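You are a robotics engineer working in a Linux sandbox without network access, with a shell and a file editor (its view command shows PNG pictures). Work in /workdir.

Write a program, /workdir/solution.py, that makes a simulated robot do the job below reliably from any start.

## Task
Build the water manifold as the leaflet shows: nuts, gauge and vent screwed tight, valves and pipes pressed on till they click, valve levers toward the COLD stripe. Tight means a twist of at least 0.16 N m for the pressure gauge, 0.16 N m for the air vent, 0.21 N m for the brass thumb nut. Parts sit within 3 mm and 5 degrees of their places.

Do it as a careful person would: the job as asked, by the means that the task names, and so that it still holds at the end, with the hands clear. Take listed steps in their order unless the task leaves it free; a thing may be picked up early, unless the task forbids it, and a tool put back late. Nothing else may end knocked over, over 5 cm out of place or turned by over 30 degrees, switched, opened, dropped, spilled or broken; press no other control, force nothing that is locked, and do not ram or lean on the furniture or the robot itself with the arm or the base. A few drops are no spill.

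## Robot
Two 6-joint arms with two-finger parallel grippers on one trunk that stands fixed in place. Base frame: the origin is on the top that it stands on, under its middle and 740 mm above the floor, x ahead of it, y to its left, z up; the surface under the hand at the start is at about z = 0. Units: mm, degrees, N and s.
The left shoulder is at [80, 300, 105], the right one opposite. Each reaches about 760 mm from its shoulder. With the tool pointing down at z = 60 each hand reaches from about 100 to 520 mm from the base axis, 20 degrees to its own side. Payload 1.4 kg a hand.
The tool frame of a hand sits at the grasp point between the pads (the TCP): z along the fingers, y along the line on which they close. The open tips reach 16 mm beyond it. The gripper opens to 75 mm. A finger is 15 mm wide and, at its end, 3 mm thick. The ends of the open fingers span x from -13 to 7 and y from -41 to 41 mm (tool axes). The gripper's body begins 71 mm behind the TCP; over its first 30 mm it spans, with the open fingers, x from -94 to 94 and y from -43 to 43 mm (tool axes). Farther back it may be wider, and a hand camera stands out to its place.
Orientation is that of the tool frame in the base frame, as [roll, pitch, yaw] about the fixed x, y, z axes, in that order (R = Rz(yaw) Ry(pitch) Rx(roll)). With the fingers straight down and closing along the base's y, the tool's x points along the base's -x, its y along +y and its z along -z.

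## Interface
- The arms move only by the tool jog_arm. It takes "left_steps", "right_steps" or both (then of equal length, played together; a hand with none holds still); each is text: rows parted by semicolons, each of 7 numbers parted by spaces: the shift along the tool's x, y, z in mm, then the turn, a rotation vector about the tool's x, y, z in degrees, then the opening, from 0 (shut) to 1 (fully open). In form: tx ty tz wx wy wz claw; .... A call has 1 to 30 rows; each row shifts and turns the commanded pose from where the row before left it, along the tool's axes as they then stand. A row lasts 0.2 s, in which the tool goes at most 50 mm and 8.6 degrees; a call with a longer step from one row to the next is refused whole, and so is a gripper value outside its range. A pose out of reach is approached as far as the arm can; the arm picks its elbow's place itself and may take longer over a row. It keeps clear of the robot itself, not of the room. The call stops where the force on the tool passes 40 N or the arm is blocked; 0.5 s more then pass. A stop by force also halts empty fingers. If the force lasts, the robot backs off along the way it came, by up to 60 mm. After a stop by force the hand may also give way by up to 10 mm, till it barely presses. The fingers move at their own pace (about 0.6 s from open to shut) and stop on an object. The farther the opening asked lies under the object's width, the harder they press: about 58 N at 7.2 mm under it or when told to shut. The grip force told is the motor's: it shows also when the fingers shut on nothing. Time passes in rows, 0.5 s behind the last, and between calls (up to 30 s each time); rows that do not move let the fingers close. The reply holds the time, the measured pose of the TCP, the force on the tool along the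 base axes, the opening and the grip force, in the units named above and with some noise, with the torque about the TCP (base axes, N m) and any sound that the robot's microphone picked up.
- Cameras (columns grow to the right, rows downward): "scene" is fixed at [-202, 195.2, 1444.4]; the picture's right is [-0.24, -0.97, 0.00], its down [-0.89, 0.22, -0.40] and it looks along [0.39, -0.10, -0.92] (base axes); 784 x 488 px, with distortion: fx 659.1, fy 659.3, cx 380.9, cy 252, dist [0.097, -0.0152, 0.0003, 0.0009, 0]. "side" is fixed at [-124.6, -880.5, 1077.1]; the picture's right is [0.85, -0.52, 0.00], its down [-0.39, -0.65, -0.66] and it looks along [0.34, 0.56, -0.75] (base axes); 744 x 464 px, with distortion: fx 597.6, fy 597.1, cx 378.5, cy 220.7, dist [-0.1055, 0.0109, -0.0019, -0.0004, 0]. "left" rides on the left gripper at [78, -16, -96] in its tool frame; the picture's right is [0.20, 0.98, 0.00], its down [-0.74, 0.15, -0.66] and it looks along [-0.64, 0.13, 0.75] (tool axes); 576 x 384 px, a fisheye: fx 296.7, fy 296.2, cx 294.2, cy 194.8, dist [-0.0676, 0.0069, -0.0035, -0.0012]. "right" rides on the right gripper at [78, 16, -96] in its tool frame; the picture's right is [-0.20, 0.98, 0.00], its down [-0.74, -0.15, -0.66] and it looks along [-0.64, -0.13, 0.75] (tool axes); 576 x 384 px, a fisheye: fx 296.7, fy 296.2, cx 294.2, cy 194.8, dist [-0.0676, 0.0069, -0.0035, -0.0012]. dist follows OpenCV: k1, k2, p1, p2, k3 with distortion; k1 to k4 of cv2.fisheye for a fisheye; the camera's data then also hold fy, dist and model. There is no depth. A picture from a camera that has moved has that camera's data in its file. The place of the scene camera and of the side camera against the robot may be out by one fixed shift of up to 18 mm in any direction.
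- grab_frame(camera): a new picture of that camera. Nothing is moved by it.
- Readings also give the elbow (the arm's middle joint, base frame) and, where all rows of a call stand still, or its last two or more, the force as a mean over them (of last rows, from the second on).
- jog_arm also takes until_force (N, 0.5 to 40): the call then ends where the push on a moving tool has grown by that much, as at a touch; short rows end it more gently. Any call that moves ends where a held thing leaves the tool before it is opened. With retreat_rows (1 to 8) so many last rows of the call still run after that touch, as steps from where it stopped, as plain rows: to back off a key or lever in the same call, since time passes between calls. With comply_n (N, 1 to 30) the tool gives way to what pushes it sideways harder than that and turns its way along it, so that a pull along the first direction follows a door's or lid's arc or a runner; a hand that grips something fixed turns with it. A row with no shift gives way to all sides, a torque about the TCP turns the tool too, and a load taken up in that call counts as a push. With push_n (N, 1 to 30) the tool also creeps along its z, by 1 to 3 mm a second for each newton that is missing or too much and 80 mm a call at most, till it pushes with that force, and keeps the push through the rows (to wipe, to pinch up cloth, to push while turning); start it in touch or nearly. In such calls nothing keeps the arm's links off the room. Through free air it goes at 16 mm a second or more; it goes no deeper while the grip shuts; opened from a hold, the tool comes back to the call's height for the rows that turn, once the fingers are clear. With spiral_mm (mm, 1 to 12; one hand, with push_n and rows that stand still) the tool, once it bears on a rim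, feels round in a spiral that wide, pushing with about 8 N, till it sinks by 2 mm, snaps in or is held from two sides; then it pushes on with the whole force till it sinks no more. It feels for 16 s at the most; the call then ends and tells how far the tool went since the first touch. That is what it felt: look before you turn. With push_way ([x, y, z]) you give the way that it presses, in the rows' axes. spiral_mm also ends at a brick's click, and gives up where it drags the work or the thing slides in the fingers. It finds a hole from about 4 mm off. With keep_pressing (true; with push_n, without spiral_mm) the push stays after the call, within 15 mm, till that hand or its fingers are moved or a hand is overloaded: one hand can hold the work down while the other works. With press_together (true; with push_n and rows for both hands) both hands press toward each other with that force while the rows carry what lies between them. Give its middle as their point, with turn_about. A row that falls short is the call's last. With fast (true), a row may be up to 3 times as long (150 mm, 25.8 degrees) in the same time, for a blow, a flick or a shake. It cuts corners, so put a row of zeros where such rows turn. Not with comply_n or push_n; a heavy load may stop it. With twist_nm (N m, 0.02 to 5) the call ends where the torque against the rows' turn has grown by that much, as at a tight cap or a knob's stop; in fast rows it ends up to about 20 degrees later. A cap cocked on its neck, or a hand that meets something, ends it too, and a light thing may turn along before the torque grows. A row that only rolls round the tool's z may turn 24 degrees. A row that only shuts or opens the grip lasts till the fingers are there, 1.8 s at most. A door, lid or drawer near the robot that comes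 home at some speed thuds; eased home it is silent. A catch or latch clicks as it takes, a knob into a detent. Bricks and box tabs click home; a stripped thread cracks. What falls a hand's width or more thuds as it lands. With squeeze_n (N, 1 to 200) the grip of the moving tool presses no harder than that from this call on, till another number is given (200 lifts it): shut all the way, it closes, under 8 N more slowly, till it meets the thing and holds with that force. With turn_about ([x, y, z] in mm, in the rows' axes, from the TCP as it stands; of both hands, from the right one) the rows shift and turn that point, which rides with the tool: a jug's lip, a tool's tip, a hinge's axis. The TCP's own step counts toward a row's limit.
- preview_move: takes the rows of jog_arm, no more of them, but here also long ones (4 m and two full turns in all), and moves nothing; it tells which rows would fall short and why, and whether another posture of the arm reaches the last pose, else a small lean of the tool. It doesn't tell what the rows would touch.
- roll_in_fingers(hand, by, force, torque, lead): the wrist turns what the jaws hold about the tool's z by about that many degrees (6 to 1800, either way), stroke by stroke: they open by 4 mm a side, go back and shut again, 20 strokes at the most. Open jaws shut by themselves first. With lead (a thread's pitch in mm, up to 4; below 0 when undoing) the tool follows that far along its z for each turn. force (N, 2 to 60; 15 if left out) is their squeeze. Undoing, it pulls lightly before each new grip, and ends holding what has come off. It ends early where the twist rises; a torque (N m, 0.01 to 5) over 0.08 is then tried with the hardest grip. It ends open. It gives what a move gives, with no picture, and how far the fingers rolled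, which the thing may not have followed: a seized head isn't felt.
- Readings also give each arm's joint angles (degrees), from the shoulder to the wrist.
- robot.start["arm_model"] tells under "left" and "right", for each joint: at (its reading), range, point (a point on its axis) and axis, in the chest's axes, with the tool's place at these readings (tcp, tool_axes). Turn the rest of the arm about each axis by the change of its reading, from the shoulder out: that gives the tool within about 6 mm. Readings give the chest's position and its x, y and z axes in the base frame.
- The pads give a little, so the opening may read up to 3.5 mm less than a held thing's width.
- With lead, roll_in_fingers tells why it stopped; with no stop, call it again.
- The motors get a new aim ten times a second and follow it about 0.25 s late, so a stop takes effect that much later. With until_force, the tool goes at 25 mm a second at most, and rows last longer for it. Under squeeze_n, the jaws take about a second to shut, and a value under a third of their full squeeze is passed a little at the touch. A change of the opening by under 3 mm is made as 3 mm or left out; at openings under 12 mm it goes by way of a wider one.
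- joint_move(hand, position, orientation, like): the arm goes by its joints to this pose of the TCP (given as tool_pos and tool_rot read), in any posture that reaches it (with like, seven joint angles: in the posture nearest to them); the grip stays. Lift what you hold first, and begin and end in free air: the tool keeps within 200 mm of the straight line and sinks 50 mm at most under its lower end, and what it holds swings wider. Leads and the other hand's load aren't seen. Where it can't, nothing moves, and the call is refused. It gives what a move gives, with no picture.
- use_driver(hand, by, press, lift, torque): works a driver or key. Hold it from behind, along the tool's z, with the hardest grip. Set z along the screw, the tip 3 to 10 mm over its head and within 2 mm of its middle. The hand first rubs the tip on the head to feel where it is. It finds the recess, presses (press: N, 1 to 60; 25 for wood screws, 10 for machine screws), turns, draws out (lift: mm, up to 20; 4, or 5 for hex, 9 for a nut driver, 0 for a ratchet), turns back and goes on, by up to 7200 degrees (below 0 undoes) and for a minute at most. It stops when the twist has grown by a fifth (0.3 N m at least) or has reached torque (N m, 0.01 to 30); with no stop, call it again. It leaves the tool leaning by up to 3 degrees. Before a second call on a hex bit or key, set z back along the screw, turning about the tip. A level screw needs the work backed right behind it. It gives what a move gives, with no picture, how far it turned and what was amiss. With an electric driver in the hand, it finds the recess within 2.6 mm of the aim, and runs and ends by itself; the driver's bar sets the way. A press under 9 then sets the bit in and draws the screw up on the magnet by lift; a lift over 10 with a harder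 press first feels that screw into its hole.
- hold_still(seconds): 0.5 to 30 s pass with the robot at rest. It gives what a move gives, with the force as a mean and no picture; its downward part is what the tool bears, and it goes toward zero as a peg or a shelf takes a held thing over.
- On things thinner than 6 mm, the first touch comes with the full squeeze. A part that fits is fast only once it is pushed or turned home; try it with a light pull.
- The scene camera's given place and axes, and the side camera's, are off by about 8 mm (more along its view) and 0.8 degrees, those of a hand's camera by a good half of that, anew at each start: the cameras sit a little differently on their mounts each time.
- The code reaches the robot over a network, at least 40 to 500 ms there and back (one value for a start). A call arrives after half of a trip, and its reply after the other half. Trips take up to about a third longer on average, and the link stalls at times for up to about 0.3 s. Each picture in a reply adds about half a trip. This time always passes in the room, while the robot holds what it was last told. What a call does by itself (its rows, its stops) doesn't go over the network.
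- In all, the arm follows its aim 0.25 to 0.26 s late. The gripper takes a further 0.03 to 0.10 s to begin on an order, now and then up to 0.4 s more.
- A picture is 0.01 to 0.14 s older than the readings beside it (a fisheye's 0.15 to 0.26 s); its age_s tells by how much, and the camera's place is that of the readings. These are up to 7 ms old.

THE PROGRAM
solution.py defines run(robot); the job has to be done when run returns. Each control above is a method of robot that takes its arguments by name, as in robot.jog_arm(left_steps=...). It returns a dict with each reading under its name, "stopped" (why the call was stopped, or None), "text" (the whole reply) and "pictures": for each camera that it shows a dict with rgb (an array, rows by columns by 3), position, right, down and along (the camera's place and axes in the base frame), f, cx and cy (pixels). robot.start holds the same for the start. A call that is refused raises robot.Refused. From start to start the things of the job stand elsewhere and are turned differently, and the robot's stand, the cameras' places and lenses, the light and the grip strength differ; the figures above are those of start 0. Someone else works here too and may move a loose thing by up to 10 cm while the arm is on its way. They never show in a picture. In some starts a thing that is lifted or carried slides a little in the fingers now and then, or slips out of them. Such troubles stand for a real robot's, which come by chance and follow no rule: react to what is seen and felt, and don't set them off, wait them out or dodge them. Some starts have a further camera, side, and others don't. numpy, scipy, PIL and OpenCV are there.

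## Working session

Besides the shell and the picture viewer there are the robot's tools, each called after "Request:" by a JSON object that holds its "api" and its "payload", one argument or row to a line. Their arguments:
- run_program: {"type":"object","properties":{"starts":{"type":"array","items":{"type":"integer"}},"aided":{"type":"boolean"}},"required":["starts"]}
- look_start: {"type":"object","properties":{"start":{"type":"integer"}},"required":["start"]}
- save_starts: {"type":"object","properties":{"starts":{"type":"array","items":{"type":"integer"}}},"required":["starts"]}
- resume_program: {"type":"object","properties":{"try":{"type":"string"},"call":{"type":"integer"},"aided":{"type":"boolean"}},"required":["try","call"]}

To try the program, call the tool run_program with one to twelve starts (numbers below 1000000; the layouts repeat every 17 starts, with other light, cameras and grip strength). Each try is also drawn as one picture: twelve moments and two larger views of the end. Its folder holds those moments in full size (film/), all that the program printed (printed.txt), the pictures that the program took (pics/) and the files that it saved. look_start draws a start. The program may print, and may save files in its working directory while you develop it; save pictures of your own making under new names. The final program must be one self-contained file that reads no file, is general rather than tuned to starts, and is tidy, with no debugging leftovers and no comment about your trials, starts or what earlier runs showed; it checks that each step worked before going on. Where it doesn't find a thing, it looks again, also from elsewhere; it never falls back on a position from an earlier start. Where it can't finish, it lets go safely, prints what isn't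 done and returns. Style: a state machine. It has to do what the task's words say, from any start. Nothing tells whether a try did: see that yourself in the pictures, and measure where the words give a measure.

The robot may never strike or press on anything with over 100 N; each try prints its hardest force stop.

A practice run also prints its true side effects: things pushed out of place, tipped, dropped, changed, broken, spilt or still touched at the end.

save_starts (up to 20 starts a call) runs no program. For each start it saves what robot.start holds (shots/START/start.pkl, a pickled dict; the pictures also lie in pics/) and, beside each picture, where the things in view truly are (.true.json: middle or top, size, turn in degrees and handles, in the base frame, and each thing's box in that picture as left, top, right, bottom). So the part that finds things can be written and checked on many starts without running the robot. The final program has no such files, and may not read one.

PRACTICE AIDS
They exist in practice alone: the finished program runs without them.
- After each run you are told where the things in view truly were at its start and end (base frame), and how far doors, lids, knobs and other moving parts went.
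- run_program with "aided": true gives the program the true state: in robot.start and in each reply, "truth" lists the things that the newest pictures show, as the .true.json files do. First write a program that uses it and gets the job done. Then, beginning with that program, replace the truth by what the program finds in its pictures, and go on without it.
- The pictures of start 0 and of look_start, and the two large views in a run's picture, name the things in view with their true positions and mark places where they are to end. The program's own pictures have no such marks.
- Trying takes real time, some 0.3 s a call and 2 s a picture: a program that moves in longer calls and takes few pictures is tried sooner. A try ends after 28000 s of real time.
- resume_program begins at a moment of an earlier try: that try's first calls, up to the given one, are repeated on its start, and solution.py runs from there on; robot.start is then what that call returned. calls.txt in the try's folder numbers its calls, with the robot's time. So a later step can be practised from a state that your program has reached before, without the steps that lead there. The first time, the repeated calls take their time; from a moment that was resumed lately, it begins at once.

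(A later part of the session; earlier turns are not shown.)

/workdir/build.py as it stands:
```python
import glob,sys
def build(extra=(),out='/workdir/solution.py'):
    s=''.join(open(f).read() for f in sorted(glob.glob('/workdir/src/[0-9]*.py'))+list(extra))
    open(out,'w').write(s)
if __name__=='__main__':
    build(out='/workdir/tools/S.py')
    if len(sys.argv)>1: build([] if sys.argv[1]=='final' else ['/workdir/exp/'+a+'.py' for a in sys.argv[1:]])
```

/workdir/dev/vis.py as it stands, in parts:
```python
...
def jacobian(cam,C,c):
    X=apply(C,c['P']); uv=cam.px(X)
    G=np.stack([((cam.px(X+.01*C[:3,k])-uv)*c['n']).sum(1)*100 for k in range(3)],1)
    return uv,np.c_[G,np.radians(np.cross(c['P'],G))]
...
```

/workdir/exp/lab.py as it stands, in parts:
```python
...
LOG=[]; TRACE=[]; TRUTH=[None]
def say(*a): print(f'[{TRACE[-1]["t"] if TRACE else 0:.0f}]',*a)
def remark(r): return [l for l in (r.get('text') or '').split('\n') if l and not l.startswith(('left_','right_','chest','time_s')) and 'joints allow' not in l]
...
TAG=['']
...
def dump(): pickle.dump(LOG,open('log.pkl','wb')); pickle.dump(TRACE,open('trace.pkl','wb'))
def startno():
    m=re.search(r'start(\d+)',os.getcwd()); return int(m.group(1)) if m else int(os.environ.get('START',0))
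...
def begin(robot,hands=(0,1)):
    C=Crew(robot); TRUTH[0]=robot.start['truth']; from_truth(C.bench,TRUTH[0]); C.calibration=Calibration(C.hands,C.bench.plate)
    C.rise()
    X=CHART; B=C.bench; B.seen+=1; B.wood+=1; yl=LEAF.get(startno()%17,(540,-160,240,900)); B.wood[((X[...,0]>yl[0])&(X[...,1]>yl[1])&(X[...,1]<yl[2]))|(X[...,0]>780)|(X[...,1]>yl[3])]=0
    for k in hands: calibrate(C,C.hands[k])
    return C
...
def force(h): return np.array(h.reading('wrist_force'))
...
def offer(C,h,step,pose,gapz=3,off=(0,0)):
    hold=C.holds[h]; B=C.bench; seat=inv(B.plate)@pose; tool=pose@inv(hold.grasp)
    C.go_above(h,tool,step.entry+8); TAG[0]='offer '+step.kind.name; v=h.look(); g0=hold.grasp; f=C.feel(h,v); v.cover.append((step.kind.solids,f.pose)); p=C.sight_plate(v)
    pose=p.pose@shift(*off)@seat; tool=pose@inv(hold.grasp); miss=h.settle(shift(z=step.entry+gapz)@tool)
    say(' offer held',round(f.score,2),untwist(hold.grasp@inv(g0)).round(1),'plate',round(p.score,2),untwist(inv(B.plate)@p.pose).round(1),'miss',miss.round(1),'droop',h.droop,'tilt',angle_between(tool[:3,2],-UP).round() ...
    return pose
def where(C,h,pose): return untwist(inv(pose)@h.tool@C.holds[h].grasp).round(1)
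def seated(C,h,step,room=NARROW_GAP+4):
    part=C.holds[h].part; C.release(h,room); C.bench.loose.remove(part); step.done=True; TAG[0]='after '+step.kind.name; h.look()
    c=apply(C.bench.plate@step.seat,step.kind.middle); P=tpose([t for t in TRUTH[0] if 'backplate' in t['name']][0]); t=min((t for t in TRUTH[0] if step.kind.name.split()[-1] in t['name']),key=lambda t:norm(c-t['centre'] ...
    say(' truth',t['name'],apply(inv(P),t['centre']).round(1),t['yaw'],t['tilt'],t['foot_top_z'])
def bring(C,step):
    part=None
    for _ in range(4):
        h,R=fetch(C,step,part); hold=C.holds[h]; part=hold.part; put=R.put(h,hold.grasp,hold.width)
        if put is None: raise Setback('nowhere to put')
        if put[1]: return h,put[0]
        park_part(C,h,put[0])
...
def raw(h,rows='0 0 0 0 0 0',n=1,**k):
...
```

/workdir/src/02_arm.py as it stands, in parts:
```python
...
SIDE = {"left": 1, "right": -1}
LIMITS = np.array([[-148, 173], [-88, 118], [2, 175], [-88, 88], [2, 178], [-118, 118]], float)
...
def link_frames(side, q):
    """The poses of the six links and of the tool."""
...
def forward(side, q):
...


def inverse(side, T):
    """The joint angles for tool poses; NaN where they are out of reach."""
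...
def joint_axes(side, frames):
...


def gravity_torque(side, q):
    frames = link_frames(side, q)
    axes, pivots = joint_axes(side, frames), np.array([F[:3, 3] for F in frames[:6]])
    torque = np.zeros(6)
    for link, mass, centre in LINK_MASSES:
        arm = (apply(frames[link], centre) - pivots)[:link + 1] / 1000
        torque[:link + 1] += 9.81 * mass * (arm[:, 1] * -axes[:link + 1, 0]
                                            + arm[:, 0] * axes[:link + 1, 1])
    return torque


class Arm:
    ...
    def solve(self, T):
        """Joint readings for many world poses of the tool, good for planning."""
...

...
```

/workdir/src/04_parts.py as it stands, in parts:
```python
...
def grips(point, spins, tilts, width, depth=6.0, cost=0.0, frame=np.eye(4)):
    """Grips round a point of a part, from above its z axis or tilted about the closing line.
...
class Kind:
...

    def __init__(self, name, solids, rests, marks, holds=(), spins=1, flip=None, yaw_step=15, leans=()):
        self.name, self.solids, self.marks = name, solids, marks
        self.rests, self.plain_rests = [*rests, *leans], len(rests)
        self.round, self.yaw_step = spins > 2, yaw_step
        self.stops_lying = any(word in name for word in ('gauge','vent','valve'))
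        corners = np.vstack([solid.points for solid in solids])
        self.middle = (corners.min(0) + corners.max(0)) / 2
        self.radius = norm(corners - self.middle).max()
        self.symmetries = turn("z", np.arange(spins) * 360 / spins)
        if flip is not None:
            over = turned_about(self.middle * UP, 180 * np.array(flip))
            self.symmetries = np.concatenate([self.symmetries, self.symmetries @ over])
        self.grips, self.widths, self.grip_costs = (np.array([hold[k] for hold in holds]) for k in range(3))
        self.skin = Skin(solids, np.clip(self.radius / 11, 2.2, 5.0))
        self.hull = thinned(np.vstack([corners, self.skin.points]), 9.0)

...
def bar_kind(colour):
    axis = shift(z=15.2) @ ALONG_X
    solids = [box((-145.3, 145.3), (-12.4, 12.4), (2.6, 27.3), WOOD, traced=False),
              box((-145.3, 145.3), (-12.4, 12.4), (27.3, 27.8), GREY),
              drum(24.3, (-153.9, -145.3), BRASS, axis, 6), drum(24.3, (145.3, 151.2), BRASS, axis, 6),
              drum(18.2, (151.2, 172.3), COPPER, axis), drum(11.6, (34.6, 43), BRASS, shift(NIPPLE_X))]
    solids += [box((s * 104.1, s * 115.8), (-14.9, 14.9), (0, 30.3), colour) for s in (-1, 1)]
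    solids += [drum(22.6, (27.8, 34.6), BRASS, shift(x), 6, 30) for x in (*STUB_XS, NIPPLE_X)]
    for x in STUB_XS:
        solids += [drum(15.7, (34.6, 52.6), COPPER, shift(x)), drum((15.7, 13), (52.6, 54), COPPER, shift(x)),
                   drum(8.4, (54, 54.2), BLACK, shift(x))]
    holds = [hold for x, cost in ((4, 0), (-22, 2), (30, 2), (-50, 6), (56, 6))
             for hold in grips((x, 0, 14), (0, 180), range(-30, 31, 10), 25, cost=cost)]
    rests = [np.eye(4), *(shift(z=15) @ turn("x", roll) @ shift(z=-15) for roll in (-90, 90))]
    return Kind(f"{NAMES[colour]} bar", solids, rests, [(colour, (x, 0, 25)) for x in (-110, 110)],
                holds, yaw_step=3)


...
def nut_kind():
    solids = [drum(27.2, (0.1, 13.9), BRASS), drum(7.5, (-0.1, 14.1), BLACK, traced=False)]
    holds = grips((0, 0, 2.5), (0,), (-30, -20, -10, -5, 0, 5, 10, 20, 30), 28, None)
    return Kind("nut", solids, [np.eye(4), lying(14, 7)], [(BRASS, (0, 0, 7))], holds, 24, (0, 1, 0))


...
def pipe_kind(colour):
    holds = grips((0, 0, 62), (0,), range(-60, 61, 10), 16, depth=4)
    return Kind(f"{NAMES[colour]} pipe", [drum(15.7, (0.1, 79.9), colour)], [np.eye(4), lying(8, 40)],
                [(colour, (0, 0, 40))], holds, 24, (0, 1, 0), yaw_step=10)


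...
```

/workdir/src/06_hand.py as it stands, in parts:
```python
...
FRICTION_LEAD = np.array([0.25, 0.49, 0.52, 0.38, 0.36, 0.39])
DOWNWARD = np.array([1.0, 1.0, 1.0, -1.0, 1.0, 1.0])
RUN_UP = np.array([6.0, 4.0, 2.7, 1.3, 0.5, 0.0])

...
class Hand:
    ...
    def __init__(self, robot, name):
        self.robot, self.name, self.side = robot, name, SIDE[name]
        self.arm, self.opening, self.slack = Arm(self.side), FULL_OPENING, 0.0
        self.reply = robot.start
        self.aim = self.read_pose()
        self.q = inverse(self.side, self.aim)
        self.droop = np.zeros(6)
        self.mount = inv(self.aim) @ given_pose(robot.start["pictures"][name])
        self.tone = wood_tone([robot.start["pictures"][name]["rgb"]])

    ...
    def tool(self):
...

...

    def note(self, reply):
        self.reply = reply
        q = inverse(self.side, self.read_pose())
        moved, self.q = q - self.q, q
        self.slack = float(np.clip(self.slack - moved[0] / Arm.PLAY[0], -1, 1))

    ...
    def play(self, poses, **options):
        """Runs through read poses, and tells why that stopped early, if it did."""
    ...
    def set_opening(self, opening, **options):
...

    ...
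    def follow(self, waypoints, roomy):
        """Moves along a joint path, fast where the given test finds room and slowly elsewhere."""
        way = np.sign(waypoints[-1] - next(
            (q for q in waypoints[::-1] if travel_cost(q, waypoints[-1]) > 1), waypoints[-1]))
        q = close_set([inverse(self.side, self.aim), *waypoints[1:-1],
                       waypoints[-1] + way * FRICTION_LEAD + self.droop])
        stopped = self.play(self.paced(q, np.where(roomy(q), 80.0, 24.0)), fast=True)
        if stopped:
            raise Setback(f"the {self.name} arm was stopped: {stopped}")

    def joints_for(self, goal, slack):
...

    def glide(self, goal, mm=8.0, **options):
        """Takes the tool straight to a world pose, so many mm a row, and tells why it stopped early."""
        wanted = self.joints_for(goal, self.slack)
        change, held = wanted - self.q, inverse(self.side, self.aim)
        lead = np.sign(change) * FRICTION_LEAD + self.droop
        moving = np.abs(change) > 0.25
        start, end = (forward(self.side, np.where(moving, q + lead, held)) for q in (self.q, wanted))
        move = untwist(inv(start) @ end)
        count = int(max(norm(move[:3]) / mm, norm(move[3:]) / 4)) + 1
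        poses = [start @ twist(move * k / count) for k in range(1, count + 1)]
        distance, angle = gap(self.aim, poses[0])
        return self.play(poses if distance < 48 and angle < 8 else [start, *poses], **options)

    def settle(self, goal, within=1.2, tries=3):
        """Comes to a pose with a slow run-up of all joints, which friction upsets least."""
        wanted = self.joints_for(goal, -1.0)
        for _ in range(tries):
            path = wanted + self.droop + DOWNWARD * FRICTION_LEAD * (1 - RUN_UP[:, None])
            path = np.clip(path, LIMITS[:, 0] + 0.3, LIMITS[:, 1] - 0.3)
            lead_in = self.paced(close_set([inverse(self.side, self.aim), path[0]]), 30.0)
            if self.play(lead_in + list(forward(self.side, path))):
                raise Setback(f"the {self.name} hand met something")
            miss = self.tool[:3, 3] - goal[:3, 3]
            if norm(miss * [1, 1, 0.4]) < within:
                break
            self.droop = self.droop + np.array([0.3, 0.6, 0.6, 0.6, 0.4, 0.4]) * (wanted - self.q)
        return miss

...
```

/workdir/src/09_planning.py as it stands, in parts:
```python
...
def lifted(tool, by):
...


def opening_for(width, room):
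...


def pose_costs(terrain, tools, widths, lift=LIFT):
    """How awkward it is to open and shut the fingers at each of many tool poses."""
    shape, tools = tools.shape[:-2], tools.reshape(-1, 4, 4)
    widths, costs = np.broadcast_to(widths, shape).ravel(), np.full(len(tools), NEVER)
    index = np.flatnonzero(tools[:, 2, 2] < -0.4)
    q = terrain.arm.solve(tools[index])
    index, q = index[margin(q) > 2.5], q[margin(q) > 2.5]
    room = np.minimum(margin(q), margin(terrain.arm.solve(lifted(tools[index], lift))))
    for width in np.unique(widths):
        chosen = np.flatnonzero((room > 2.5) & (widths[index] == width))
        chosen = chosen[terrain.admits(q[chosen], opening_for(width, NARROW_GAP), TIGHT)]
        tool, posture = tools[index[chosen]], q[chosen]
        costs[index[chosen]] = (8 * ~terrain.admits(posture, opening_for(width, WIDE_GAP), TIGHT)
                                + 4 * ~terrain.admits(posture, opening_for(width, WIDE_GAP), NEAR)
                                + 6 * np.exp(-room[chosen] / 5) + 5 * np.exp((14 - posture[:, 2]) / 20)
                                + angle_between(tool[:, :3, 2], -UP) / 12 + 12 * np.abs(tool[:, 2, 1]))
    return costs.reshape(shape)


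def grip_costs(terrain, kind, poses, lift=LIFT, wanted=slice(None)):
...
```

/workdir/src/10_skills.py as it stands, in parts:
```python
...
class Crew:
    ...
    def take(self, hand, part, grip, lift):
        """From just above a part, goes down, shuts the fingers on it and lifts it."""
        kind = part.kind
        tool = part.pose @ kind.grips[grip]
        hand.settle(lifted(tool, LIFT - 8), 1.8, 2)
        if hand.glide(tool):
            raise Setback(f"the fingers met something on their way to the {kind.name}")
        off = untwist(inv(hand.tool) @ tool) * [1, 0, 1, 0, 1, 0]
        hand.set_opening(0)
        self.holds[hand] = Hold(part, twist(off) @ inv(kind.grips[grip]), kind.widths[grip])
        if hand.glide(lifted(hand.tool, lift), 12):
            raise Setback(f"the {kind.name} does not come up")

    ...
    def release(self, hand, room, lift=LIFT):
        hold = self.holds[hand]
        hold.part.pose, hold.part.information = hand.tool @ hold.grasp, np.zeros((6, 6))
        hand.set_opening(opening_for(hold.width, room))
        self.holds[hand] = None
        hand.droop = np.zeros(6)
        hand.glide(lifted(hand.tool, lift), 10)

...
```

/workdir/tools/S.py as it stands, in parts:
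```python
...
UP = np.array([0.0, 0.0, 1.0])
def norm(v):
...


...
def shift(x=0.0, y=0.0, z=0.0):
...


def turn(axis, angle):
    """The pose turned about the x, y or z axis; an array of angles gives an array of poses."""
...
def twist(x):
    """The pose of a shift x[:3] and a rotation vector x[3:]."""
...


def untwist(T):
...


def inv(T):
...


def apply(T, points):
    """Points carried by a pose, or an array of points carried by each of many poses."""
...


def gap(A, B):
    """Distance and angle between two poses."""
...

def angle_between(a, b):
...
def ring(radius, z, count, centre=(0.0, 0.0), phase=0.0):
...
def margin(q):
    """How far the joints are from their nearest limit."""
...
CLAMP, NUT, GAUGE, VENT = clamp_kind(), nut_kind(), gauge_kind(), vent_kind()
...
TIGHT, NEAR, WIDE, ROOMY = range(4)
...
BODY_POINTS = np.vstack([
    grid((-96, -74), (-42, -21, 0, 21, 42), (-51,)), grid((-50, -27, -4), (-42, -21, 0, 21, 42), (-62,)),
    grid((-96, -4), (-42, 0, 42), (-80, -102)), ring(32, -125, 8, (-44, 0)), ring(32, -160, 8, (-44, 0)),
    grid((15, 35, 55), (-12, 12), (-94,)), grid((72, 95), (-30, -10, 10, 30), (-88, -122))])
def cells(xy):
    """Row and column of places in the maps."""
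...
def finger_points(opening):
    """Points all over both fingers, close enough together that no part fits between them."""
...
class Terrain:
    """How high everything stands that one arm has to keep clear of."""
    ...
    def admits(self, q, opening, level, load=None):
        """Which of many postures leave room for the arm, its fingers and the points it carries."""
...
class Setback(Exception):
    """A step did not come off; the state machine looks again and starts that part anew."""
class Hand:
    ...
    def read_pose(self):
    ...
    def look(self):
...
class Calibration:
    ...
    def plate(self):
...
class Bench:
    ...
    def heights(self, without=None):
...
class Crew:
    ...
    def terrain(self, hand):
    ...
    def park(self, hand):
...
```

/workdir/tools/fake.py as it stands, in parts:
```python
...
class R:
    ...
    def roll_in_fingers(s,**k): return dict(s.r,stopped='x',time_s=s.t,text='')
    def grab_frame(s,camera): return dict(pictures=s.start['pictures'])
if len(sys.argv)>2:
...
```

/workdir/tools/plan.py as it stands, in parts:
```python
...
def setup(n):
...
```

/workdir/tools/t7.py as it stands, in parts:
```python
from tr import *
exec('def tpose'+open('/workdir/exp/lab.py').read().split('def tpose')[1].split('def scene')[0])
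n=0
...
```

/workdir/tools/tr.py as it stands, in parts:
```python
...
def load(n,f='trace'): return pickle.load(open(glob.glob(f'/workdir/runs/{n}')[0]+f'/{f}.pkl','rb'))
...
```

```bash
cd /workdir && python - <<'E'
def sub(f,a,b,c=1):
    s=open(f).read(); assert a in s,(f,a); open(f,'w').write(s.replace(a,b,c))
sub('src/02_arm.py','''def gravity_torque(''','''def jacobian(side, q, point):
    """For each joint, how a point of the tool moves (m) and turns when that joint turns by 1 rad."""
    frames = link_frames(side, q)
    axes, pivots = joint_axes(side, frames), np.array([F[:3, 3] for F in frames[:6]])
    return np.c_[np.cross(axes, (apply(frames[6], point) - pivots) / 1000), axes]


def gravity_torque(''')
sub('src/06_hand.py','''RUN_UP =''','''STIFFNESS = np.radians([80.0, 80.0, 80.0, 10.0, 10.0, 10.0])
RUN_UP =''')
sub('src/06_hand.py','''        self.droop = np.zeros(6)
        self.mount''','''        self.carry(0.0, np.zeros(3))
        self.mount''')
sub('src/06_hand.py','''    def note(self, reply):''','''    def carry(self, weight, centre):
        """Allows from now on for a weight that hangs at a point of the tool."""
        self.weight, self.centre, self.droop, self.strain = weight, centre, np.zeros(6), np.zeros(6)

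    def strain_for(self, q, force, point):
        """How far the soft joints' aims must lie beyond them to exert a force at a point of the tool."""
        return jacobian(self.side, q + self.arm.zeros, point)[:, :3] @ force / STIFFNESS

    def allowance(self, q):
        return self.droop + self.strain_for(q, UP * self.weight, self.centre)

    def note(self, reply):''')
sub('src/06_hand.py','waypoints[-1] + way * FRICTION_LEAD + self.droop])','waypoints[-1] + way * FRICTION_LEAD + self.allowance(waypoints[-1])])')
sub('src/06_hand.py','path = wanted + self.droop + DOWN','path = wanted + self.allowance(wanted) + DOWN')
s=open('src/06_hand.py').read()
a=s.index('    def glide('); b=s.index('    def settle(')
s=s[:a]+'''    def steer(self, aims, **options):
        """Runs through joint aims, one a row, with rows put in between where they lie too far apart."""
        aims = np.clip(aims, LIMITS[:, 0] + 0.3, LIMITS[:, 1] - 0.3)
        rows, before = [], inverse(self.side, self.aim)
        for q in aims:
            distance, angle = gap(forward(self.side, before), forward(self.side, q))
            count = int(max(distance / 42, angle / 8.2)) + 1
            rows += list(np.linspace(before, q, count + 1)[1:])
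            before = q
        return self.play(list(forward(self.side, np.array(rows))), **options)

    def glide(self, goal, mm=8.0, **options):
        """Takes the tool straight to a world pose, so many mm a row, and tells why it stopped early."""
        wanted = self.joints_for(goal, self.slack)
        change, held = wanted - self.q, inverse(self.side, self.aim) - self.strain
        lead = np.sign(change) * FRICTION_LEAD + self.allowance(wanted)
        moving, self.strain = np.abs(change) > 0.25, np.zeros(6)
        held = np.clip(held, self.q + self.allowance(wanted) - FRICTION_LEAD, self.q + self.allowance(wanted) + FRICTION_LEAD)
        start, end = (forward(self.side, np.where(moving, q + lead, held)) for q in (self.q, wanted))
        move = untwist(inv(start) @ end)
        count = int(max(norm(move[:3]) / mm, norm(move[3:]) / 4)) + 1
        poses = np.array([start @ twist(move * k / count) for k in range(1, count + 1)])
        return self.steer(inverse(self.side, poses), **options)

    def exert(self, forces, point, **options):
        """Bears on what the tool touches with these forces, one a row, without turning."""
        base = inverse(self.side, self.aim) - self.strain
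        strains = np.array([self.strain_for(self.q, force, point) for force in forces])
        self.strain = strains[-1]
        return self.steer(base + strains, **options)

    def relax(self):
        """Lets the joints' aims come to where the joints are, so that nothing springs on opening."""
        self.strain = np.zeros(6)
        self.steer(np.linspace(inverse(self.side, self.aim), self.q, 3)[1:])

    def wrench(self, point, way=0.0):
        """The force and torque that the joints' lag shows, less the friction of joints that move."""
        lag = inverse(self.side, self.aim) - self.q - self.allowance(self.q) - way * FRICTION_LEAD
        return np.linalg.solve(jacobian(self.side, self.q + self.arm.zeros, point), STIFFNESS * lag)

'''+s[b:]
open('src/06_hand.py','w').write(s)
sub('src/10_skills.py','''        hand.set_opening(opening_for(hold.width, room))
        self.holds[hand] = None
        hand.droop = np.zeros(6)
''','''        hand.relax()
        hand.set_opening(opening_for(hold.width, room))
        self.holds[hand] = None
        hand.carry(0.0, np.zeros(3))
''')
sub('src/10_skills.py','''        if hand.glide(lifted(hand.tool, lift), 12):''','''        hand.carry(kind.weight, apply(self.holds[hand].grasp, kind.middle))
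        if hand.glide(lifted(hand.tool, lift), 12):''')
sub('src/04_parts.py','yaw_step=15, leans=()):\n        self.name, self.solids, self.marks = name, solids, marks','yaw_step=15, leans=(), weight=0.5):\n        self.name, self.solids, self.marks, self.weight = name, solids, marks, weight')
sub('src/04_parts.py','holds, yaw_step=3)','holds, yaw_step=3, weight=4.0)')
sub('src/04_parts.py','holds = grips((0, 0, 62), (0,), range(-60, 61, 10), 16, depth=4)','holds = [hold for z in (48, 62) for hold in grips((0, 0, z), (0,), range(-60, 61, 10), 16, depth=4)]')
sub('src/09_planning.py','''        return costs

    def add_stops''','''        if self.step.joint == "press":
            costs += 2 * np.maximum(angle_between(tools[..., :3, 2], -UP) - 15, 0)
        return costs

    def add_stops''')
sub('exp/lab.py','''def say(*a): print(f'[{TRACE[-1]["t"] if TRACE else 0:.0f}]',*a)''','''def say(*a): print(f'[{TRACE[-1]["t"] if TRACE else 0:.0f}]',*a,file=open('say.txt','a'))''')
E
cd tools && python ../build.py && python - <<'E'
from tr import *
# weights from lag while holding
import collections
D=collections.defaultdict(list)
for run,tmax in (('011_start0',232),('011_start1',287),('011_start13',242)):
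    L=load(run,'log'); T=load(run)
    for e in L:
        if e['tag'].startswith(('offer','held','hover','look')) and e['t']<tmax:
            t=[x for x in T if x['t']==e['t']][-1]; s=SIDE[e['hand']]; J=jacobian(s,t['q'],np.zeros(3))[:,2]/STIFFNESS
            lag=t['q']-inverse(s,t['aim']); D[e['tag'].split()[0] if e['tag'].startswith(('hover','look')) else e['tag']].append(-lag@J/(J@J))
for k,v in D.items(): print(k,np.round(v,1)[:12],np.mean(v).round(1))
E
```

```text
look [ 0.   0.2 -0.   0.3 -1.7  0.2 -0.9  0.6  0.4  0.3  0.6 -0.4] 0.2
hover [-0.5 -1.4 -0.5  2.5 -0.8  0.5 -1.5 -1.4 -1.5  1.1  0.   0.3] -0.1
held red bar [6.  7.3 7.7] 7.0
offer red bar [3.6 3.9 5.5] 4.3
held blue bar [6.6 5.1 8.2] 6.6
offer blue bar [4.1 2.6 4. ] 3.6
held clamp [3.3 4.1 2.  0.1 1.6 1.8] 2.2
offer clamp [ 1.1 -1.8  0.2 -2.1  1.1  0.4] -0.2
held gauge [1.7] 1.7
offer gauge [0.4] 0.4
held blue valve [2.2 0.4] 1.3
offer blue valve [1.6] 1.6
held red valve [1.  1.3] 1.2
offer red valve [0.5] 0.5
```

```bash
cd /workdir && sed -i 's/holds, yaw_step=3, weight=4.0)/holds, yaw_step=3, weight=5.3)/; s/leans=(), weight=0.5)/leans=(), weight=0.9)/; s/holds, 24, (0, 1, 0), yaw_step=10)/holds, 24, (0, 1, 0), yaw_step=10, weight=0.1)/' src/04_parts.py && cat > exp/e2.py <<'E'

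def foot(C,h,pose): return apply(inv(pose)@h.tool@C.holds[h].grasp,np.zeros(3)).round(1)
def peck(C,h,step,pose,off,depth=8):
    g=inv(C.holds[h].grasp); T=shift(*off)@pose@g
    h.settle(shift(z=step.entry+3)@T,1.2,2); a=apply(shift(*-pose[:3,3])@h.tool@inv(g),np.zeros(3))
    h.glide(shift(z=step.entry-depth)@T,3); b=apply(shift(*-pose[:3,3])@h.tool@inv(g),np.zeros(3))
    return a.round(1),b.round(1)
def back(C,h,step,pose): h.glide(shift(z=step.entry+7)@pose@inv(C.holds[h].grasp),6)
def pecks(C,h,step,pose,offs,depth=8):
    for off in offs:
        a,b=peck(C,h,step,pose,off,depth); say('  peck',off,a,b,'in' if b[2]<step.entry-3 else '--',remark(h.reply)); back(C,h,step,pose)
def wiggle(C,h,push,top,turns=3):
    p=apply(C.holds[h].grasp,np.zeros(3)); k=np.arange(1,turns*10+1); a=np.radians(k*36); r=top*np.sqrt(k/k[-1])
    F=np.c_[r*np.cos(a),r*np.sin(a),np.full(len(k),-push)]; F[-1,:2]=0
    h.exert(F,p)
def wiggles(C,h,step,pose,offs):
    for off,push,top in offs:
        a,b=peck(C,h,step,pose,off,2); wiggle(C,h,push,top); c=apply(shift(*-pose[:3,3])@h.tool@C.holds[h].grasp,np.zeros(3)).round(1)
        say('  wiggle',off,push,top,a,b,c,remark(h.reply)); back(C,h,step,pose)
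def enter(C,h,step,pose,depth=8):
    for off in [(0,0),*ring(1.8,0,6)[:,:2].round(1),*ring(3.4,0,10)[:,:2].round(1)]:
        a,b=peck(C,h,step,pose,off,depth); say('  try',off,a,b,remark(h.reply))
        if b[2]<step.entry-3: return shift(*b[:2])@pose
        back(C,h,step,pose)
    raise Setback('does not enter')
CROSS=[(0,0),(1.5,0),(3,0),(-1.5,0),(-3,0),(0,1.5),(0,3),(0,-1.5),(0,-3)]
WIG=[((4,0),3,3),((0,4),3,3),((-4,0),2,3),((0,-4),2,2)]
def lay2(C,step,test=False):
    h,pose=bring(C,step); pose=offer(C,h,step,pose)
    if test: TAG[0]='gap'; h.look(); pecks(C,h,step,pose,CROSS); wiggles(C,h,step,pose,WIG)
    pose=enter(C,h,step,pose); h.glide(shift(z=-2)@pose@inv(C.holds[h].grasp),5); say(' laid',where(C,h,pose),force(h)); seated(C,h,step)
def press(C,step,test=False,flip=None):
    h,pose=bring(C,step); pose=offer(C,h,step,pose); p=apply(C.holds[h].grasp,step.kind.middle*UP)
    if test: TAG[0]='gap'; h.look(); pecks(C,h,step,pose,CROSS); wiggles(C,h,step,pose,WIG[:2])
    pose=enter(C,h,step,pose); h.glide(shift(z=2)@pose@inv(C.holds[h].grasp),4); say(' down',where(C,h,pose),force(h),remark(h.reply)); f0=0
    for f in (4,8,12,17,22,28,34):
        r=h.exert(-UP*np.linspace(f0,f,4)[1:,None],p); f0=f; say('  press',f,where(C,h,pose),force(h),h.wrench(p).round(1)[:3],remark(h.reply))
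        if r or 'snap' in h.reply['text'] or 'click' in h.reply['text']: break
    h.exert(UP*np.linspace(-f0,5,5)[1:,None],p); say('  pull',where(C,h,pose),remark(h.reply)); seated(C,h,step)
def arcs(C,h,pose):
    "tool poses round the axis, clockwise, longest feasible run"
    g=inv(C.holds[h].grasp); ang=np.arange(0,-720,-5.); T=turned(pose,ang)@pose@g; q=h.arm.solve(T); ok=C.terrain(h).admits(q,opening_for(C.holds[h].width,10),TIGHT)&(margin(q)>4)&(margin(h.arm.solve(shift(z=20)@T))>2.5)
    ok[1:]&=np.abs(np.diff(q[:,5]))<30; best=(0,0)
    for i in range(72):
        n=np.argmin(np.r_[ok[i:],False])
        if n>best[1]: best=(i,n)
    return ang[best[0]],5*(best[1]-1)
def turned(pose,ang): return shift(*pose[:3,3])@turn('z',ang)@shift(*-pose[:3,3])
def twirl(h,tools,force,p,**k):
    q=np.array([h.joints_for(T,0.) for T in tools]); way=np.sign(np.gradient(q,axis=0)); st=np.array([h.strain_for(x,force,p) for x in q]); h.strain=st[-1]
    r=h.steer((q+way*FRICTION_LEAD+st+h.droop)[1:],**k); return r,way[-1]
def tru(C,h,step):
    TAG[0]='turning'; h.look(); c=apply(C.bench.plate@step.seat,step.kind.middle); t=min((t for t in TRUTH[0] if step.kind.name.split()[-1] in t['name']),key=lambda t:norm(c-t['centre'])); return t['foot_top_z'],t['yaw'],t['tilt']
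def screw(C,step,own=True,strip=False,test=False):
    h,pose=bring(C,step); a0,span=arcs(C,h,pose); pose=turned(pose,a0)@pose; span=min(span,200); say(' arc',a0,span)
    pose=offer(C,h,step,pose); hold=C.holds[h]; g=inv(hold.grasp); p=apply(hold.grasp,step.kind.middle); TAG[0]='gap'; h.look()
    if test: pecks(C,h,step,pose,CROSS,6)
    a,b=peck(C,h,step,pose,(0,0),3); say('  down',a,b,tru(C,h,step))
    if not own:
        for k in range(5):
            r=C.robot.roll_in_fingers(hand=h.name,by=1080,lead=1.5,torque=step.torque*1.4); h.note(r); say(' roll',where(C,h,pose)[:3],h.width,remark(r),tru(C,h,step))
            if 'stopped' in ' '.join(remark(r)): break
        T=h.read_pose(); raw(h,'0 0 -15 0 0 0',3); T=h.read_pose(); r=C.robot.joint_move(hand=h.name,position=list(T[:3,3]),orientation=list(Rotation.from_matrix(T[:3,:3]).as_euler('xyz',degrees=True))); h.note(r); h.aim=T
        say(' jm',untwist(inv(T)@h.read_pose()).round(1),remark(r)); C.holds[h]=None; C.bench.loose.remove(hold.part); step.done=True; h.carry(0,np.zeros(3)); return
    z=b[2]; tight=0
    for k in range(16):
        out=[]
        for a in range(0,int(span)-39,40):
            ang=-np.arange(a,a+41,8.); r,way=twirl(h,shift(z=z)@turned(pose,ang)@pose@g,-UP*3,p,**({'squeeze_n':15} if k and not tight else {}))
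            w=h.wrench(p,way); x=where(C,h,turned(pose,ang[-1])@pose); out.append((float(foot(C,h,pose)[2]*np.sign(pose[2,2])),round(float(-w[5]),2),float(x[5]),*remark(h.reply))); z=min(z,(h.tool@hold.grasp)[2,3]-pose[2,3]+1)
            if -w[5]>.45 and not strip or 'crack' in h.reply['text']: tight=9; break
        if out[-1][1]>.2: tight+=1
        h.relax(); xy=apply(shift(*-pose[:3,3])@h.tool@hold.grasp,np.zeros(3)).round(1); h.set_opening(opening_for(hold.width,12)); say('  stroke',k,out,xy,tru(C,h,step))
        if tight>(2 if strip else 1): break
        z=xy[2]; twirl(h,shift(z=z+1)@turned(pose,np.linspace(ang[-1],0,26))@pose@g,np.zeros(3),p); h.settle(shift(z=z)@pose@g,1.5,1); h.set_opening(0,squeeze_n=200 if tight else 15)
    h.play([h.aim],squeeze_n=200); seated(C,h,step)
def run(robot):
    n=startno()
    try:
        C=begin(robot); S=C.bench.steps
        for st in S[:2]: lay2(C,st)
        if n==0: jobs=[(lay2,2,1),(screw,4,1,0,1),(screw,7,1,1),(screw,6,0)]
        if n==5: jobs=[(lay2,2,1),(screw,4,0),(screw,7,1,0,1)]
        if n==13: jobs=[(press,8,1),(press,14,1),(press,11),(press,17),(press,9),(press,15)]
        if n==1: jobs=[(screw,7,0),(press,11,1),(press,17,1),(press,8),(press,14)]
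        for f,i,*a in jobs:
            try: f(C,S[i],*a)
            except Setback as e:
                say('SETBACK',e)
                if any(C.holds.values()): break
        for h in C.hands: C.park(h)
    except Exception: print(traceback.format_exc()[-500:])
    finally: dump()
E
python build.py lab e2 && for n in 0 1 5 13; do rm -f /tmp/say.txt; python tools/fake.py $n x 2>&1 | cut -c1-170 | tail -6; grep -E "SETBACK|arc|grip" /tmp/say.txt | cut -c1-80; done
```

```text
  File "/workdir/solution.py", line 1871, in screw
    if out[-1][1]>.2: tight+=1
       ~~~^^^^
IndexError: list index out of range

robot s 370.9999999999908 cpu 3.2292087078094482
[49] red bar left grip 3 tilt 0.0 cpu 0.1
[89] blue bar left grip 3 tilt 0.0 cpu 0.1
[126] clamp left grip 18 tilt 10.0 cpu 0.1
[268] nut left grip 8 tilt 30.0 cpu 0.2
[297] nut left grip 4 tilt 0.0 cpu 0.0
[309]  arc -55.0 35
  File "/workdir/solution.py", line 1862, in screw
    T=h.read_pose(); raw(h,'0 0 -15 0 0 0',3); T=h.read_pose(); r=C.robot.joint_move(hand=h.name,position=list(T[:3,3]),orientation=list(Rotation.from_matrix(T[:3,:3]).as
                                                                  ^^^^^^^^^^^^^^^^^^
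AttributeError: 'R' object has no attribute 'joint_move'

robot s 160.79999999999973 cpu 2.7024688720703125
[49] red bar left grip 3 tilt 0.0 cpu 0.1
[87] blue bar left grip 3 tilt 0.0 cpu 0.1
[129] gauge right grip 12 tilt 0.0 cpu 0.1
[143]  arc -350.0 200
  File "/workdir/solution.py", line 1862, in screw
    T=h.read_pose(); raw(h,'0 0 -15 0 0 0',3); T=h.read_pose(); r=C.robot.joint_move(hand=h.name,position=list(T[:3,3]),orientation=list(Rotation.from_matrix(T[:3,:3]).as
                                                                  ^^^^^^^^^^^^^^^^^^
AttributeError: 'R' object has no attribute 'joint_move'

robot s 285.99999999999454 cpu 2.945038318634033
[51] red bar left grip 3 tilt 0.0 cpu 0.1
[91] blue bar left grip 3 tilt 0.0 cpu 0.1
[129] clamp left grip 5 tilt 20.0 cpu 0.1
[258] nut left grip 4 tilt 0.0 cpu 0.1
[269]  arc -45.0 45
robot s 533.7999999999885 cpu 4.468459129333496
[48] red bar left grip 3 tilt 0.0 cpu 0.1
[91] blue bar left grip 3 tilt 0.0 cpu 0.1
[139] red valve right grip 88 tilt 0.0 cpu 0.6
[169] red valve right grip 122 tilt 35.0 cpu 0.5
[196] red valve left grip 3 tilt 0.0 cpu 0.0
[325] red pipe right grip 8 tilt 20.0 cpu 0.1
[530] SETBACK does not enter
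```

```bash
cd /workdir/tools && python - <<'E'
from plan import *
C=setup(0); B=C.bench; h=C.hands[0]
for st in B.steps[:3]: st.done=True
st=B.steps[4]; pose=B.plate@st.seat; T=turned(pose,np.arange(0,-360,-15.))@pose@NUT.grips[4]; q=h.arm.solve(T); ter=Terrain(B.heights(),h.arm)
print(margin(q).round()); print(ter.admits(q,38,TIGHT).astype(int))
P=apply(T,finger_points(38)); d=P[...,2]-ter.maps[0][cells(P[...,:2])]; print(d.min(1).round(1)); print(apply(inv(B.plate),P[np.arange(24),d.argmin(1)]).round()[:8])
P=apply(T,BODY_POINTS); d=P[...,2]-ter.maps[1][cells(P[...,:2])]; print(d.min(1).round(1))
E
```

```text
[ 24.  25.  25.  16.   1. -16. -33. -50. -57. -39. -22.  -5.  11.  25.  25.  24.  24.  24.  23.  23.  23.  23.  23.  24.]
[1 1 1 1 0 0 0 0 0 0 0 0 1 1 1 1 1 1 1 1 1 1 1 1]
[ 2.6  2.6  2.6  2.6  2.6 28.2 36.2 25.7  2.6  2.6  2.6  2.6  2.6  2.6  2.6  2.6  2.6 25.7 36.2 27.   2.6  2.6  2.6  2.6]
[[-134.  -19.   56.]
 [-139.  -17.   56.]
 [-136.  -20.   56.]
 [-141.  -17.   56.]
 [-115.   15.   56.]
 [-144.  -23.   69.]
 [-106.  -27.   80.]
 [-112.  -23.   69.]]
[54.9 55.1 54.9 54.9 65.9 65.9 65.9 65.9 66.1 66.1 66.5 66.5 66.5 66.5 66.5 66.1 66.5 65.9 65.9 65.9 65.9 54.9 54.9 55.1]
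```

```bash
cd /workdir && sed -i 's/holds = grips((0, 0, 2.5), (0,), (-30/holds = grips((0, 0, 3.5), (0,), (-30/' src/04_parts.py && sed -i 's/T=turned(pose,ang)@pose@g; q=h.arm.solve(T); ok=C/T=shift(z=4)@turned(pose,ang)@pose@g; q=h.arm.solve(T); ok=C/' exp/e2.py && sed -i "s/    def grab_frame/    def joint_move(s,**k): return dict(s.r,stopped=None,time_s=s.t,text='')\n    def grab_frame/" tools/fake.py && python build.py lab e2 && for n in 0 1 5; do rm -f /tmp/say.txt; python tools/fake.py $n x 2>&1 | cut -c1-170 | tail -6; grep -E "SETBACK|arc" /tmp/say.txt | cut -c1-80; done
```

```text
    ~~~~~~~^^^^^^^^^^^^^^
  File "/workdir/solution.py", line 1586, in go
    raise Setback(f"the {hand.name} arm has no free way")
sol.Setback: the right arm has no free way

robot s 1085.1000000000802 cpu 6.162692546844482
[309]  arc -340.0 200
[738]  arc -175.0 200
[1085] SETBACK the right arm has no free way
robot s 668.2000000000102 cpu 7.42166805267334
[143]  arc -350.0 200
robot s 302.19999999999374 cpu 3.55255126953125
[269]  arc -340.0 200
[297] SETBACK no grip
```

Request:
{"api": "run_program", "payload": {
  "starts": [0,1,5,13],
  "aided": true
}}

```text
start 0: the program ran to its end; ended at 776 s after 448 calls; force stops 1, the hardest at 40 N; side effects: mf vent is still touched; picture: runs/012_start0/film.png
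truly, at the start (base frame, mm): manifold backplate middle [319.0, 36.0, 34.0], turned -92.0 degrees; red banded manifold bar middle [351.0, 292.0, 27.0], turned 1.0 degrees; blue banded manifold bar middle [465.0, 353.0, 27.0], turned -3.0 degrees; clamp bar middle [350.0, 573.0, 10.0], turned -142.0 degrees; clamp bar middle [462.0, 120.0, 6.0], turned -22.0 degrees; brass thumb nut middle [609.0, 419.0, 7.0], turned -86.0 degrees; brass thumb nut middle [497.0, 91.0, 7.0], turned 31.0 degrees; pressure gauge middle [318.0, -234.0, 18.0], turned -51.0 degrees; air vent middle [337.0, -370.0, 15.0], turned 118.0 degrees; red shutoff valve middle [484.0, 1.0, 11.0], turned 99.0 degrees; red shutoff valve middle [498.0, -78.0, 11.0], turned 36.0 degrees; red shutoff valve middle [543.0, -433.0, 11.0], turned 8.0 degrees; blue shutoff valve middle [246.0, -237.0, 11.0], turned 174.0 degrees; blue shutoff valve middle [137.0, -49.0, 11.0], turned -108.0 degrees; blue shutoff valve middle [254.0, -477.0, 11.0], turned 13.0 degrees; red pipe tail middle [439.0, -195.0, 48.0], turned -90.0 degrees
truly, at the end (base frame, mm): manifold backplate middle [319.0, 36.0, 34.0], turned -92.0 degrees; red banded manifold bar middle [435.0, -302.0, 444.0], turned 166.0 degrees; blue banded manifold bar middle [281.0, 29.0, 41.0], turned -92.0 degrees; clamp bar middle [350.0, 573.0, 10.0], turned -142.0 degrees; clamp bar middle [324.0, 164.0, 47.0], turned -92.0 degrees; brass thumb nut middle [609.0, 419.0, 7.0], turned -86.0 degrees; brass thumb nut middle [324.0, 164.0, 63.0], turned -108.0 degrees; pressure gauge middle [279.0, -46.0, 68.0], turned -39.0 degrees; air vent middle [388.0, -300.0, 513.0], turned 84.0 degrees; red shutoff valve middle [484.0, 1.0, 11.0], turned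 99.0 degrees; red shutoff valve middle [498.0, -78.0, 11.0], turned 36.0 degrees; red shutoff valve middle [543.0, -433.0, 11.0], turned 8.0 degrees; blue shutoff valve middle [246.0, -237.0, 11.0], turned 174.0 degrees; blue shutoff valve middle [137.0, -49.0, 11.0], turned -108.0 degrees; blue shutoff valve middle [254.0, -477.0, 11.0], turned 13.0 degrees; red pipe tail middle [439.0, -195.0, 48.0], turned -90.0 degrees
, PARKED)
    ~~~~~~~^^^^^^^^^^^^^^
  File "solution.py", line 1587, in go
    hand.follow(path, lambda postures: terrain.admits(postures, opening, ROOMY, load))
    ~~~~~~~~~~~^^^^^^^^^^^^^^^^^^^^^^^^^^^^^^^^^^^^^^^^^^^^^^^^^^^^^^^^^^^^^^^^^^^^^^^
  File "solution.py", line 1052, in follow
    raise Setback(f"the {self.name} arm was stopped: {stopped}")
<run_path>.Setback: the right arm was stopped: stopped in row 16 (right hand): the arm was blocked; the commanded pose is now the measured one

start 1: the program ran to its end; ended at 395 s after 196 calls; force stops 1, the hardest at 40 N; side effects: none; picture: runs/012_start1/film.png
truly, at the start (base frame, mm): manifold backplate middle [301.0, 95.0, 34.0], turned -89.0 degrees; red banded manifold bar middle [435.0, 344.0, 27.0], turned -1.0 degrees; blue banded manifold bar middle [462.0, 414.0, 27.0], turned 0.0 degrees; clamp bar middle [422.0, 560.0, 17.0], turned 136.0 degrees; clamp bar middle [481.0, 234.0, 6.0], turned 163.0 degrees; brass thumb nut middle [301.0, 599.0, 7.0], turned -146.0 degrees; brass thumb nut middle [653.0, 512.0, 7.0], turned 95.0 degrees; pressure gauge middle [191.0, -301.0, 18.0], turned 116.0 degrees; air vent middle [485.0, -205.0, 23.0], turned 152.0 degrees; red shutoff valve middle [205.0, -146.0, 11.0], turned -115.0 degrees; red shutoff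 valve middle [138.0, 111.0, 11.0], turned 69.0 degrees; red shutoff valve middle [578.0, -236.0, 11.0], turned -101.0 degrees; blue shutoff valve middle [471.0, 63.0, 11.0], turned -53.0 degrees; blue shutoff valve middle [478.0, -73.0, 11.0], turned -90.0 degrees; blue shutoff valve middle [504.0, -4.0, 11.0], turned 95.0 degrees; red pipe tail middle [439.0, -145.0, 48.0], turned -90.0 degrees
truly, at the end (base frame, mm): manifold backplate middle [301.0, 94.0, 34.0], turned -88.0 degrees; red banded manifold bar middle [339.0, 85.0, 41.0], turned -88.0 degrees; blue banded manifold bar middle [425.0, -130.0, 53.0], turned 43.0 degrees; clamp bar middle [422.0, 560.0, 17.0], turned 136.0 degrees; clamp bar middle [481.0, 234.0, 6.0], turned 163.0 degrees; brass thumb nut middle [301.0, 599.0, 7.0], turned -146.0 degrees; brass thumb nut middle [653.0, 512.0, 7.0], turned 95.0 degrees; pressure gauge middle [481.0, -79.0, 80.0], turned 89.0 degrees; air vent middle [465.0, -171.0, 23.0], turned 138.0 degrees; red shutoff valve middle [205.0, -146.0, 11.0], turned -115.0 degrees; red shutoff valve middle [138.0, 111.0, 11.0], turned 69.0 degrees; red shutoff valve middle [578.0, -236.0, 11.0], turned -101.0 degrees; blue shutoff valve middle [471.0, 63.0, 11.0], turned -53.0 degrees; blue shutoff valve middle [502.0, -70.0, 11.0], turned -71.0 degrees; blue shutoff valve middle [504.0, -4.0, 11.0], turned 95.0 degrees; red pipe tail middle [417.0, -104.0, 49.0], turned -108.0 degrees

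start 5: the program ran to its end; ended at 330 s after 189 calls; force stops 0; side effects: none; picture: runs/012_start5/film.png
truly, at the start (base frame, mm): manifold backplate middle [380.0, 117.0, 34.0], turned -66.0 degrees; red banded manifold bar middle [357.0, 349.0, 27.0], turned -1.0 degrees; blue banded manifold bar middle [399.0, 405.0, 27.0], turned 0.0 degrees; clamp bar middle [547.0, 468.0, 6.0], turned -65.0 degrees; clamp bar middle [102.0, 528.0, 6.0], turned -178.0 degrees; brass thumb nut middle [393.0, 588.0, 7.0], turned 146.0 degrees; brass thumb nut middle [209.0, 298.0, 7.0], turned -93.0 degrees; pressure gauge middle [552.0, -159.0, 18.0], turned -39.0 degrees; air vent middle [513.0, -289.0, 15.0], turned 38.0 degrees; red shutoff valve middle [629.0, -230.0, 11.0], turned -20.0 degrees; red shutoff valve middle [396.0, -402.0, 11.0], turned 81.0 degrees; red shutoff valve middle [312.0, -396.0, 11.0], turned 36.0 degrees; blue shutoff valve middle [319.0, -116.0, 11.0], turned -122.0 degrees; blue shutoff valve middle [285.0, -294.0, 11.0], turned -120.0 degrees; blue shutoff valve middle [282.0, -195.0, 11.0], turned 136.0 degrees; red pipe tail middle [439.0, -145.0, 48.0], turned -90.0 degrees
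truly, at the end (base frame, mm): manifold backplate middle [438.0, 222.0, 34.0], turned -87.0 degrees; red banded manifold bar middle [476.0, 214.0, 41.0], turned -87.0 degrees; blue banded manifold bar middle [402.0, 210.0, 41.0], turned -87.0 degrees; clamp bar middle [432.0, 350.0, 48.0], turned -88.0 degrees; clamp bar middle [102.0, 528.0, 6.0], turned -178.0 degrees; brass thumb nut middle [393.0, 588.0, 7.0], turned 146.0 degrees; brass thumb nut middle [431.0, 350.0, 68.0], turned -138.0 degrees; pressure gauge middle [552.0, -159.0, 18.0], turned -39.0 degrees; air vent middle [513.0, -289.0, 15.0], turned 38.0 degrees; red shutoff valve middle [629.0, -230.0, 11.0], turned -20.0 degrees; red shutoff valve middle [396.0, -402.0, 11.0], turned 81.0 degrees; red shutoff valve middle [312.0, -396.0, 11.0], turned 36.0 degrees; blue shutoff valve middle [319.0, -116.0, 11.0], turned -122.0 degrees; blue shutoff valve middle [285.0, -294.0, 11.0], turned -120.0 degrees; blue shutoff valve middle [282.0, -195.0, 11.0], turned 136.0 degrees; red pipe tail middle [439.0, -145.0, 48.0], turned -90.0 degrees

start 13: the program ran to its end; ended at 652 s after 403 calls; force stops 0; side effects: none; picture: runs/012_start13/film.png
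truly, at the start (base frame, mm): manifold backplate middle [235.0, 14.0, 34.0], turned -52.0 degrees; red banded manifold bar middle [427.0, 252.0, 27.0], turned -3.0 degrees; blue banded manifold bar middle [427.0, 318.0, 27.0], turned -2.0 degrees; clamp bar middle [440.0, 472.0, 6.0], turned -108.0 degrees; clamp bar middle [311.0, 501.0, 15.0], turned -40.0 degrees; brass thumb nut middle [579.0, 417.0, 7.0], turned -70.0 degrees; brass thumb nut middle [461.0, 184.0, 7.0], turned 148.0 degrees; pressure gauge middle [193.0, -268.0, 18.0], turned -92.0 degrees; air vent middle [569.0, -257.0, 15.0], turned 75.0 degrees; red shutoff valve middle [259.0, -336.0, 11.0], turned -82.0 degrees; red shutoff valve middle [592.0, -510.0, 11.0], turned -65.0 degrees; red shutoff valve middle [458.0, -98.0, 11.0], turned 177.0 degrees; blue shutoff valve middle [490.0, 36.0, 11.0], turned 115.0 degrees; blue shutoff valve middle [213.0, -455.0, 11.0], turned -53.0 degrees; blue shutoff valve middle [278.0, -219.0, 11.0], turned -65.0 degrees; red pipe tail middle [399.0, -227.0, 48.0], turned -80.0 degrees
truly, at the end (base frame, mm): manifold backplate middle [235.0, 14.0, 34.0], turned -52.0 degrees; red banded manifold bar middle [270.0, 30.0, 41.0], turned -52.0 degrees; blue banded manifold bar middle [211.0, -16.0, 41.0], turned -52.0 degrees; clamp bar middle [440.0, 472.0, 6.0], turned -108.0 degrees; clamp bar middle [311.0, 501.0, 15.0], turned -40.0 degrees; brass thumb nut middle [579.0, 417.0, 7.0], turned -70.0 degrees; brass thumb nut middle [461.0, 184.0, 7.0], turned 148.0 degrees; pressure gauge middle [193.0, -268.0, 18.0], turned -92.0 degrees; air vent middle [569.0, -257.0, 15.0], turned 75.0 degrees; red shutoff valve middle [242.0, 55.0, 76.0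], turned -52.0 degrees; red shutoff valve middle [592.0, -510.0, 11.0], turned -65.0 degrees; red shutoff valve middle [208.0, 99.0, 76.0], turned -51.0 degrees; blue shutoff valve middle [490.0, 36.0, 11.0], turned 115.0 degrees; blue shutoff valve middle [213.0, -455.0, 11.0], turned -53.0 degrees; blue shutoff valve middle [278.0, -219.0, 11.0], turned -65.0 degrees; red pipe tail middle [212.0, 103.0, 123.0], turned -37.0 degrees
```

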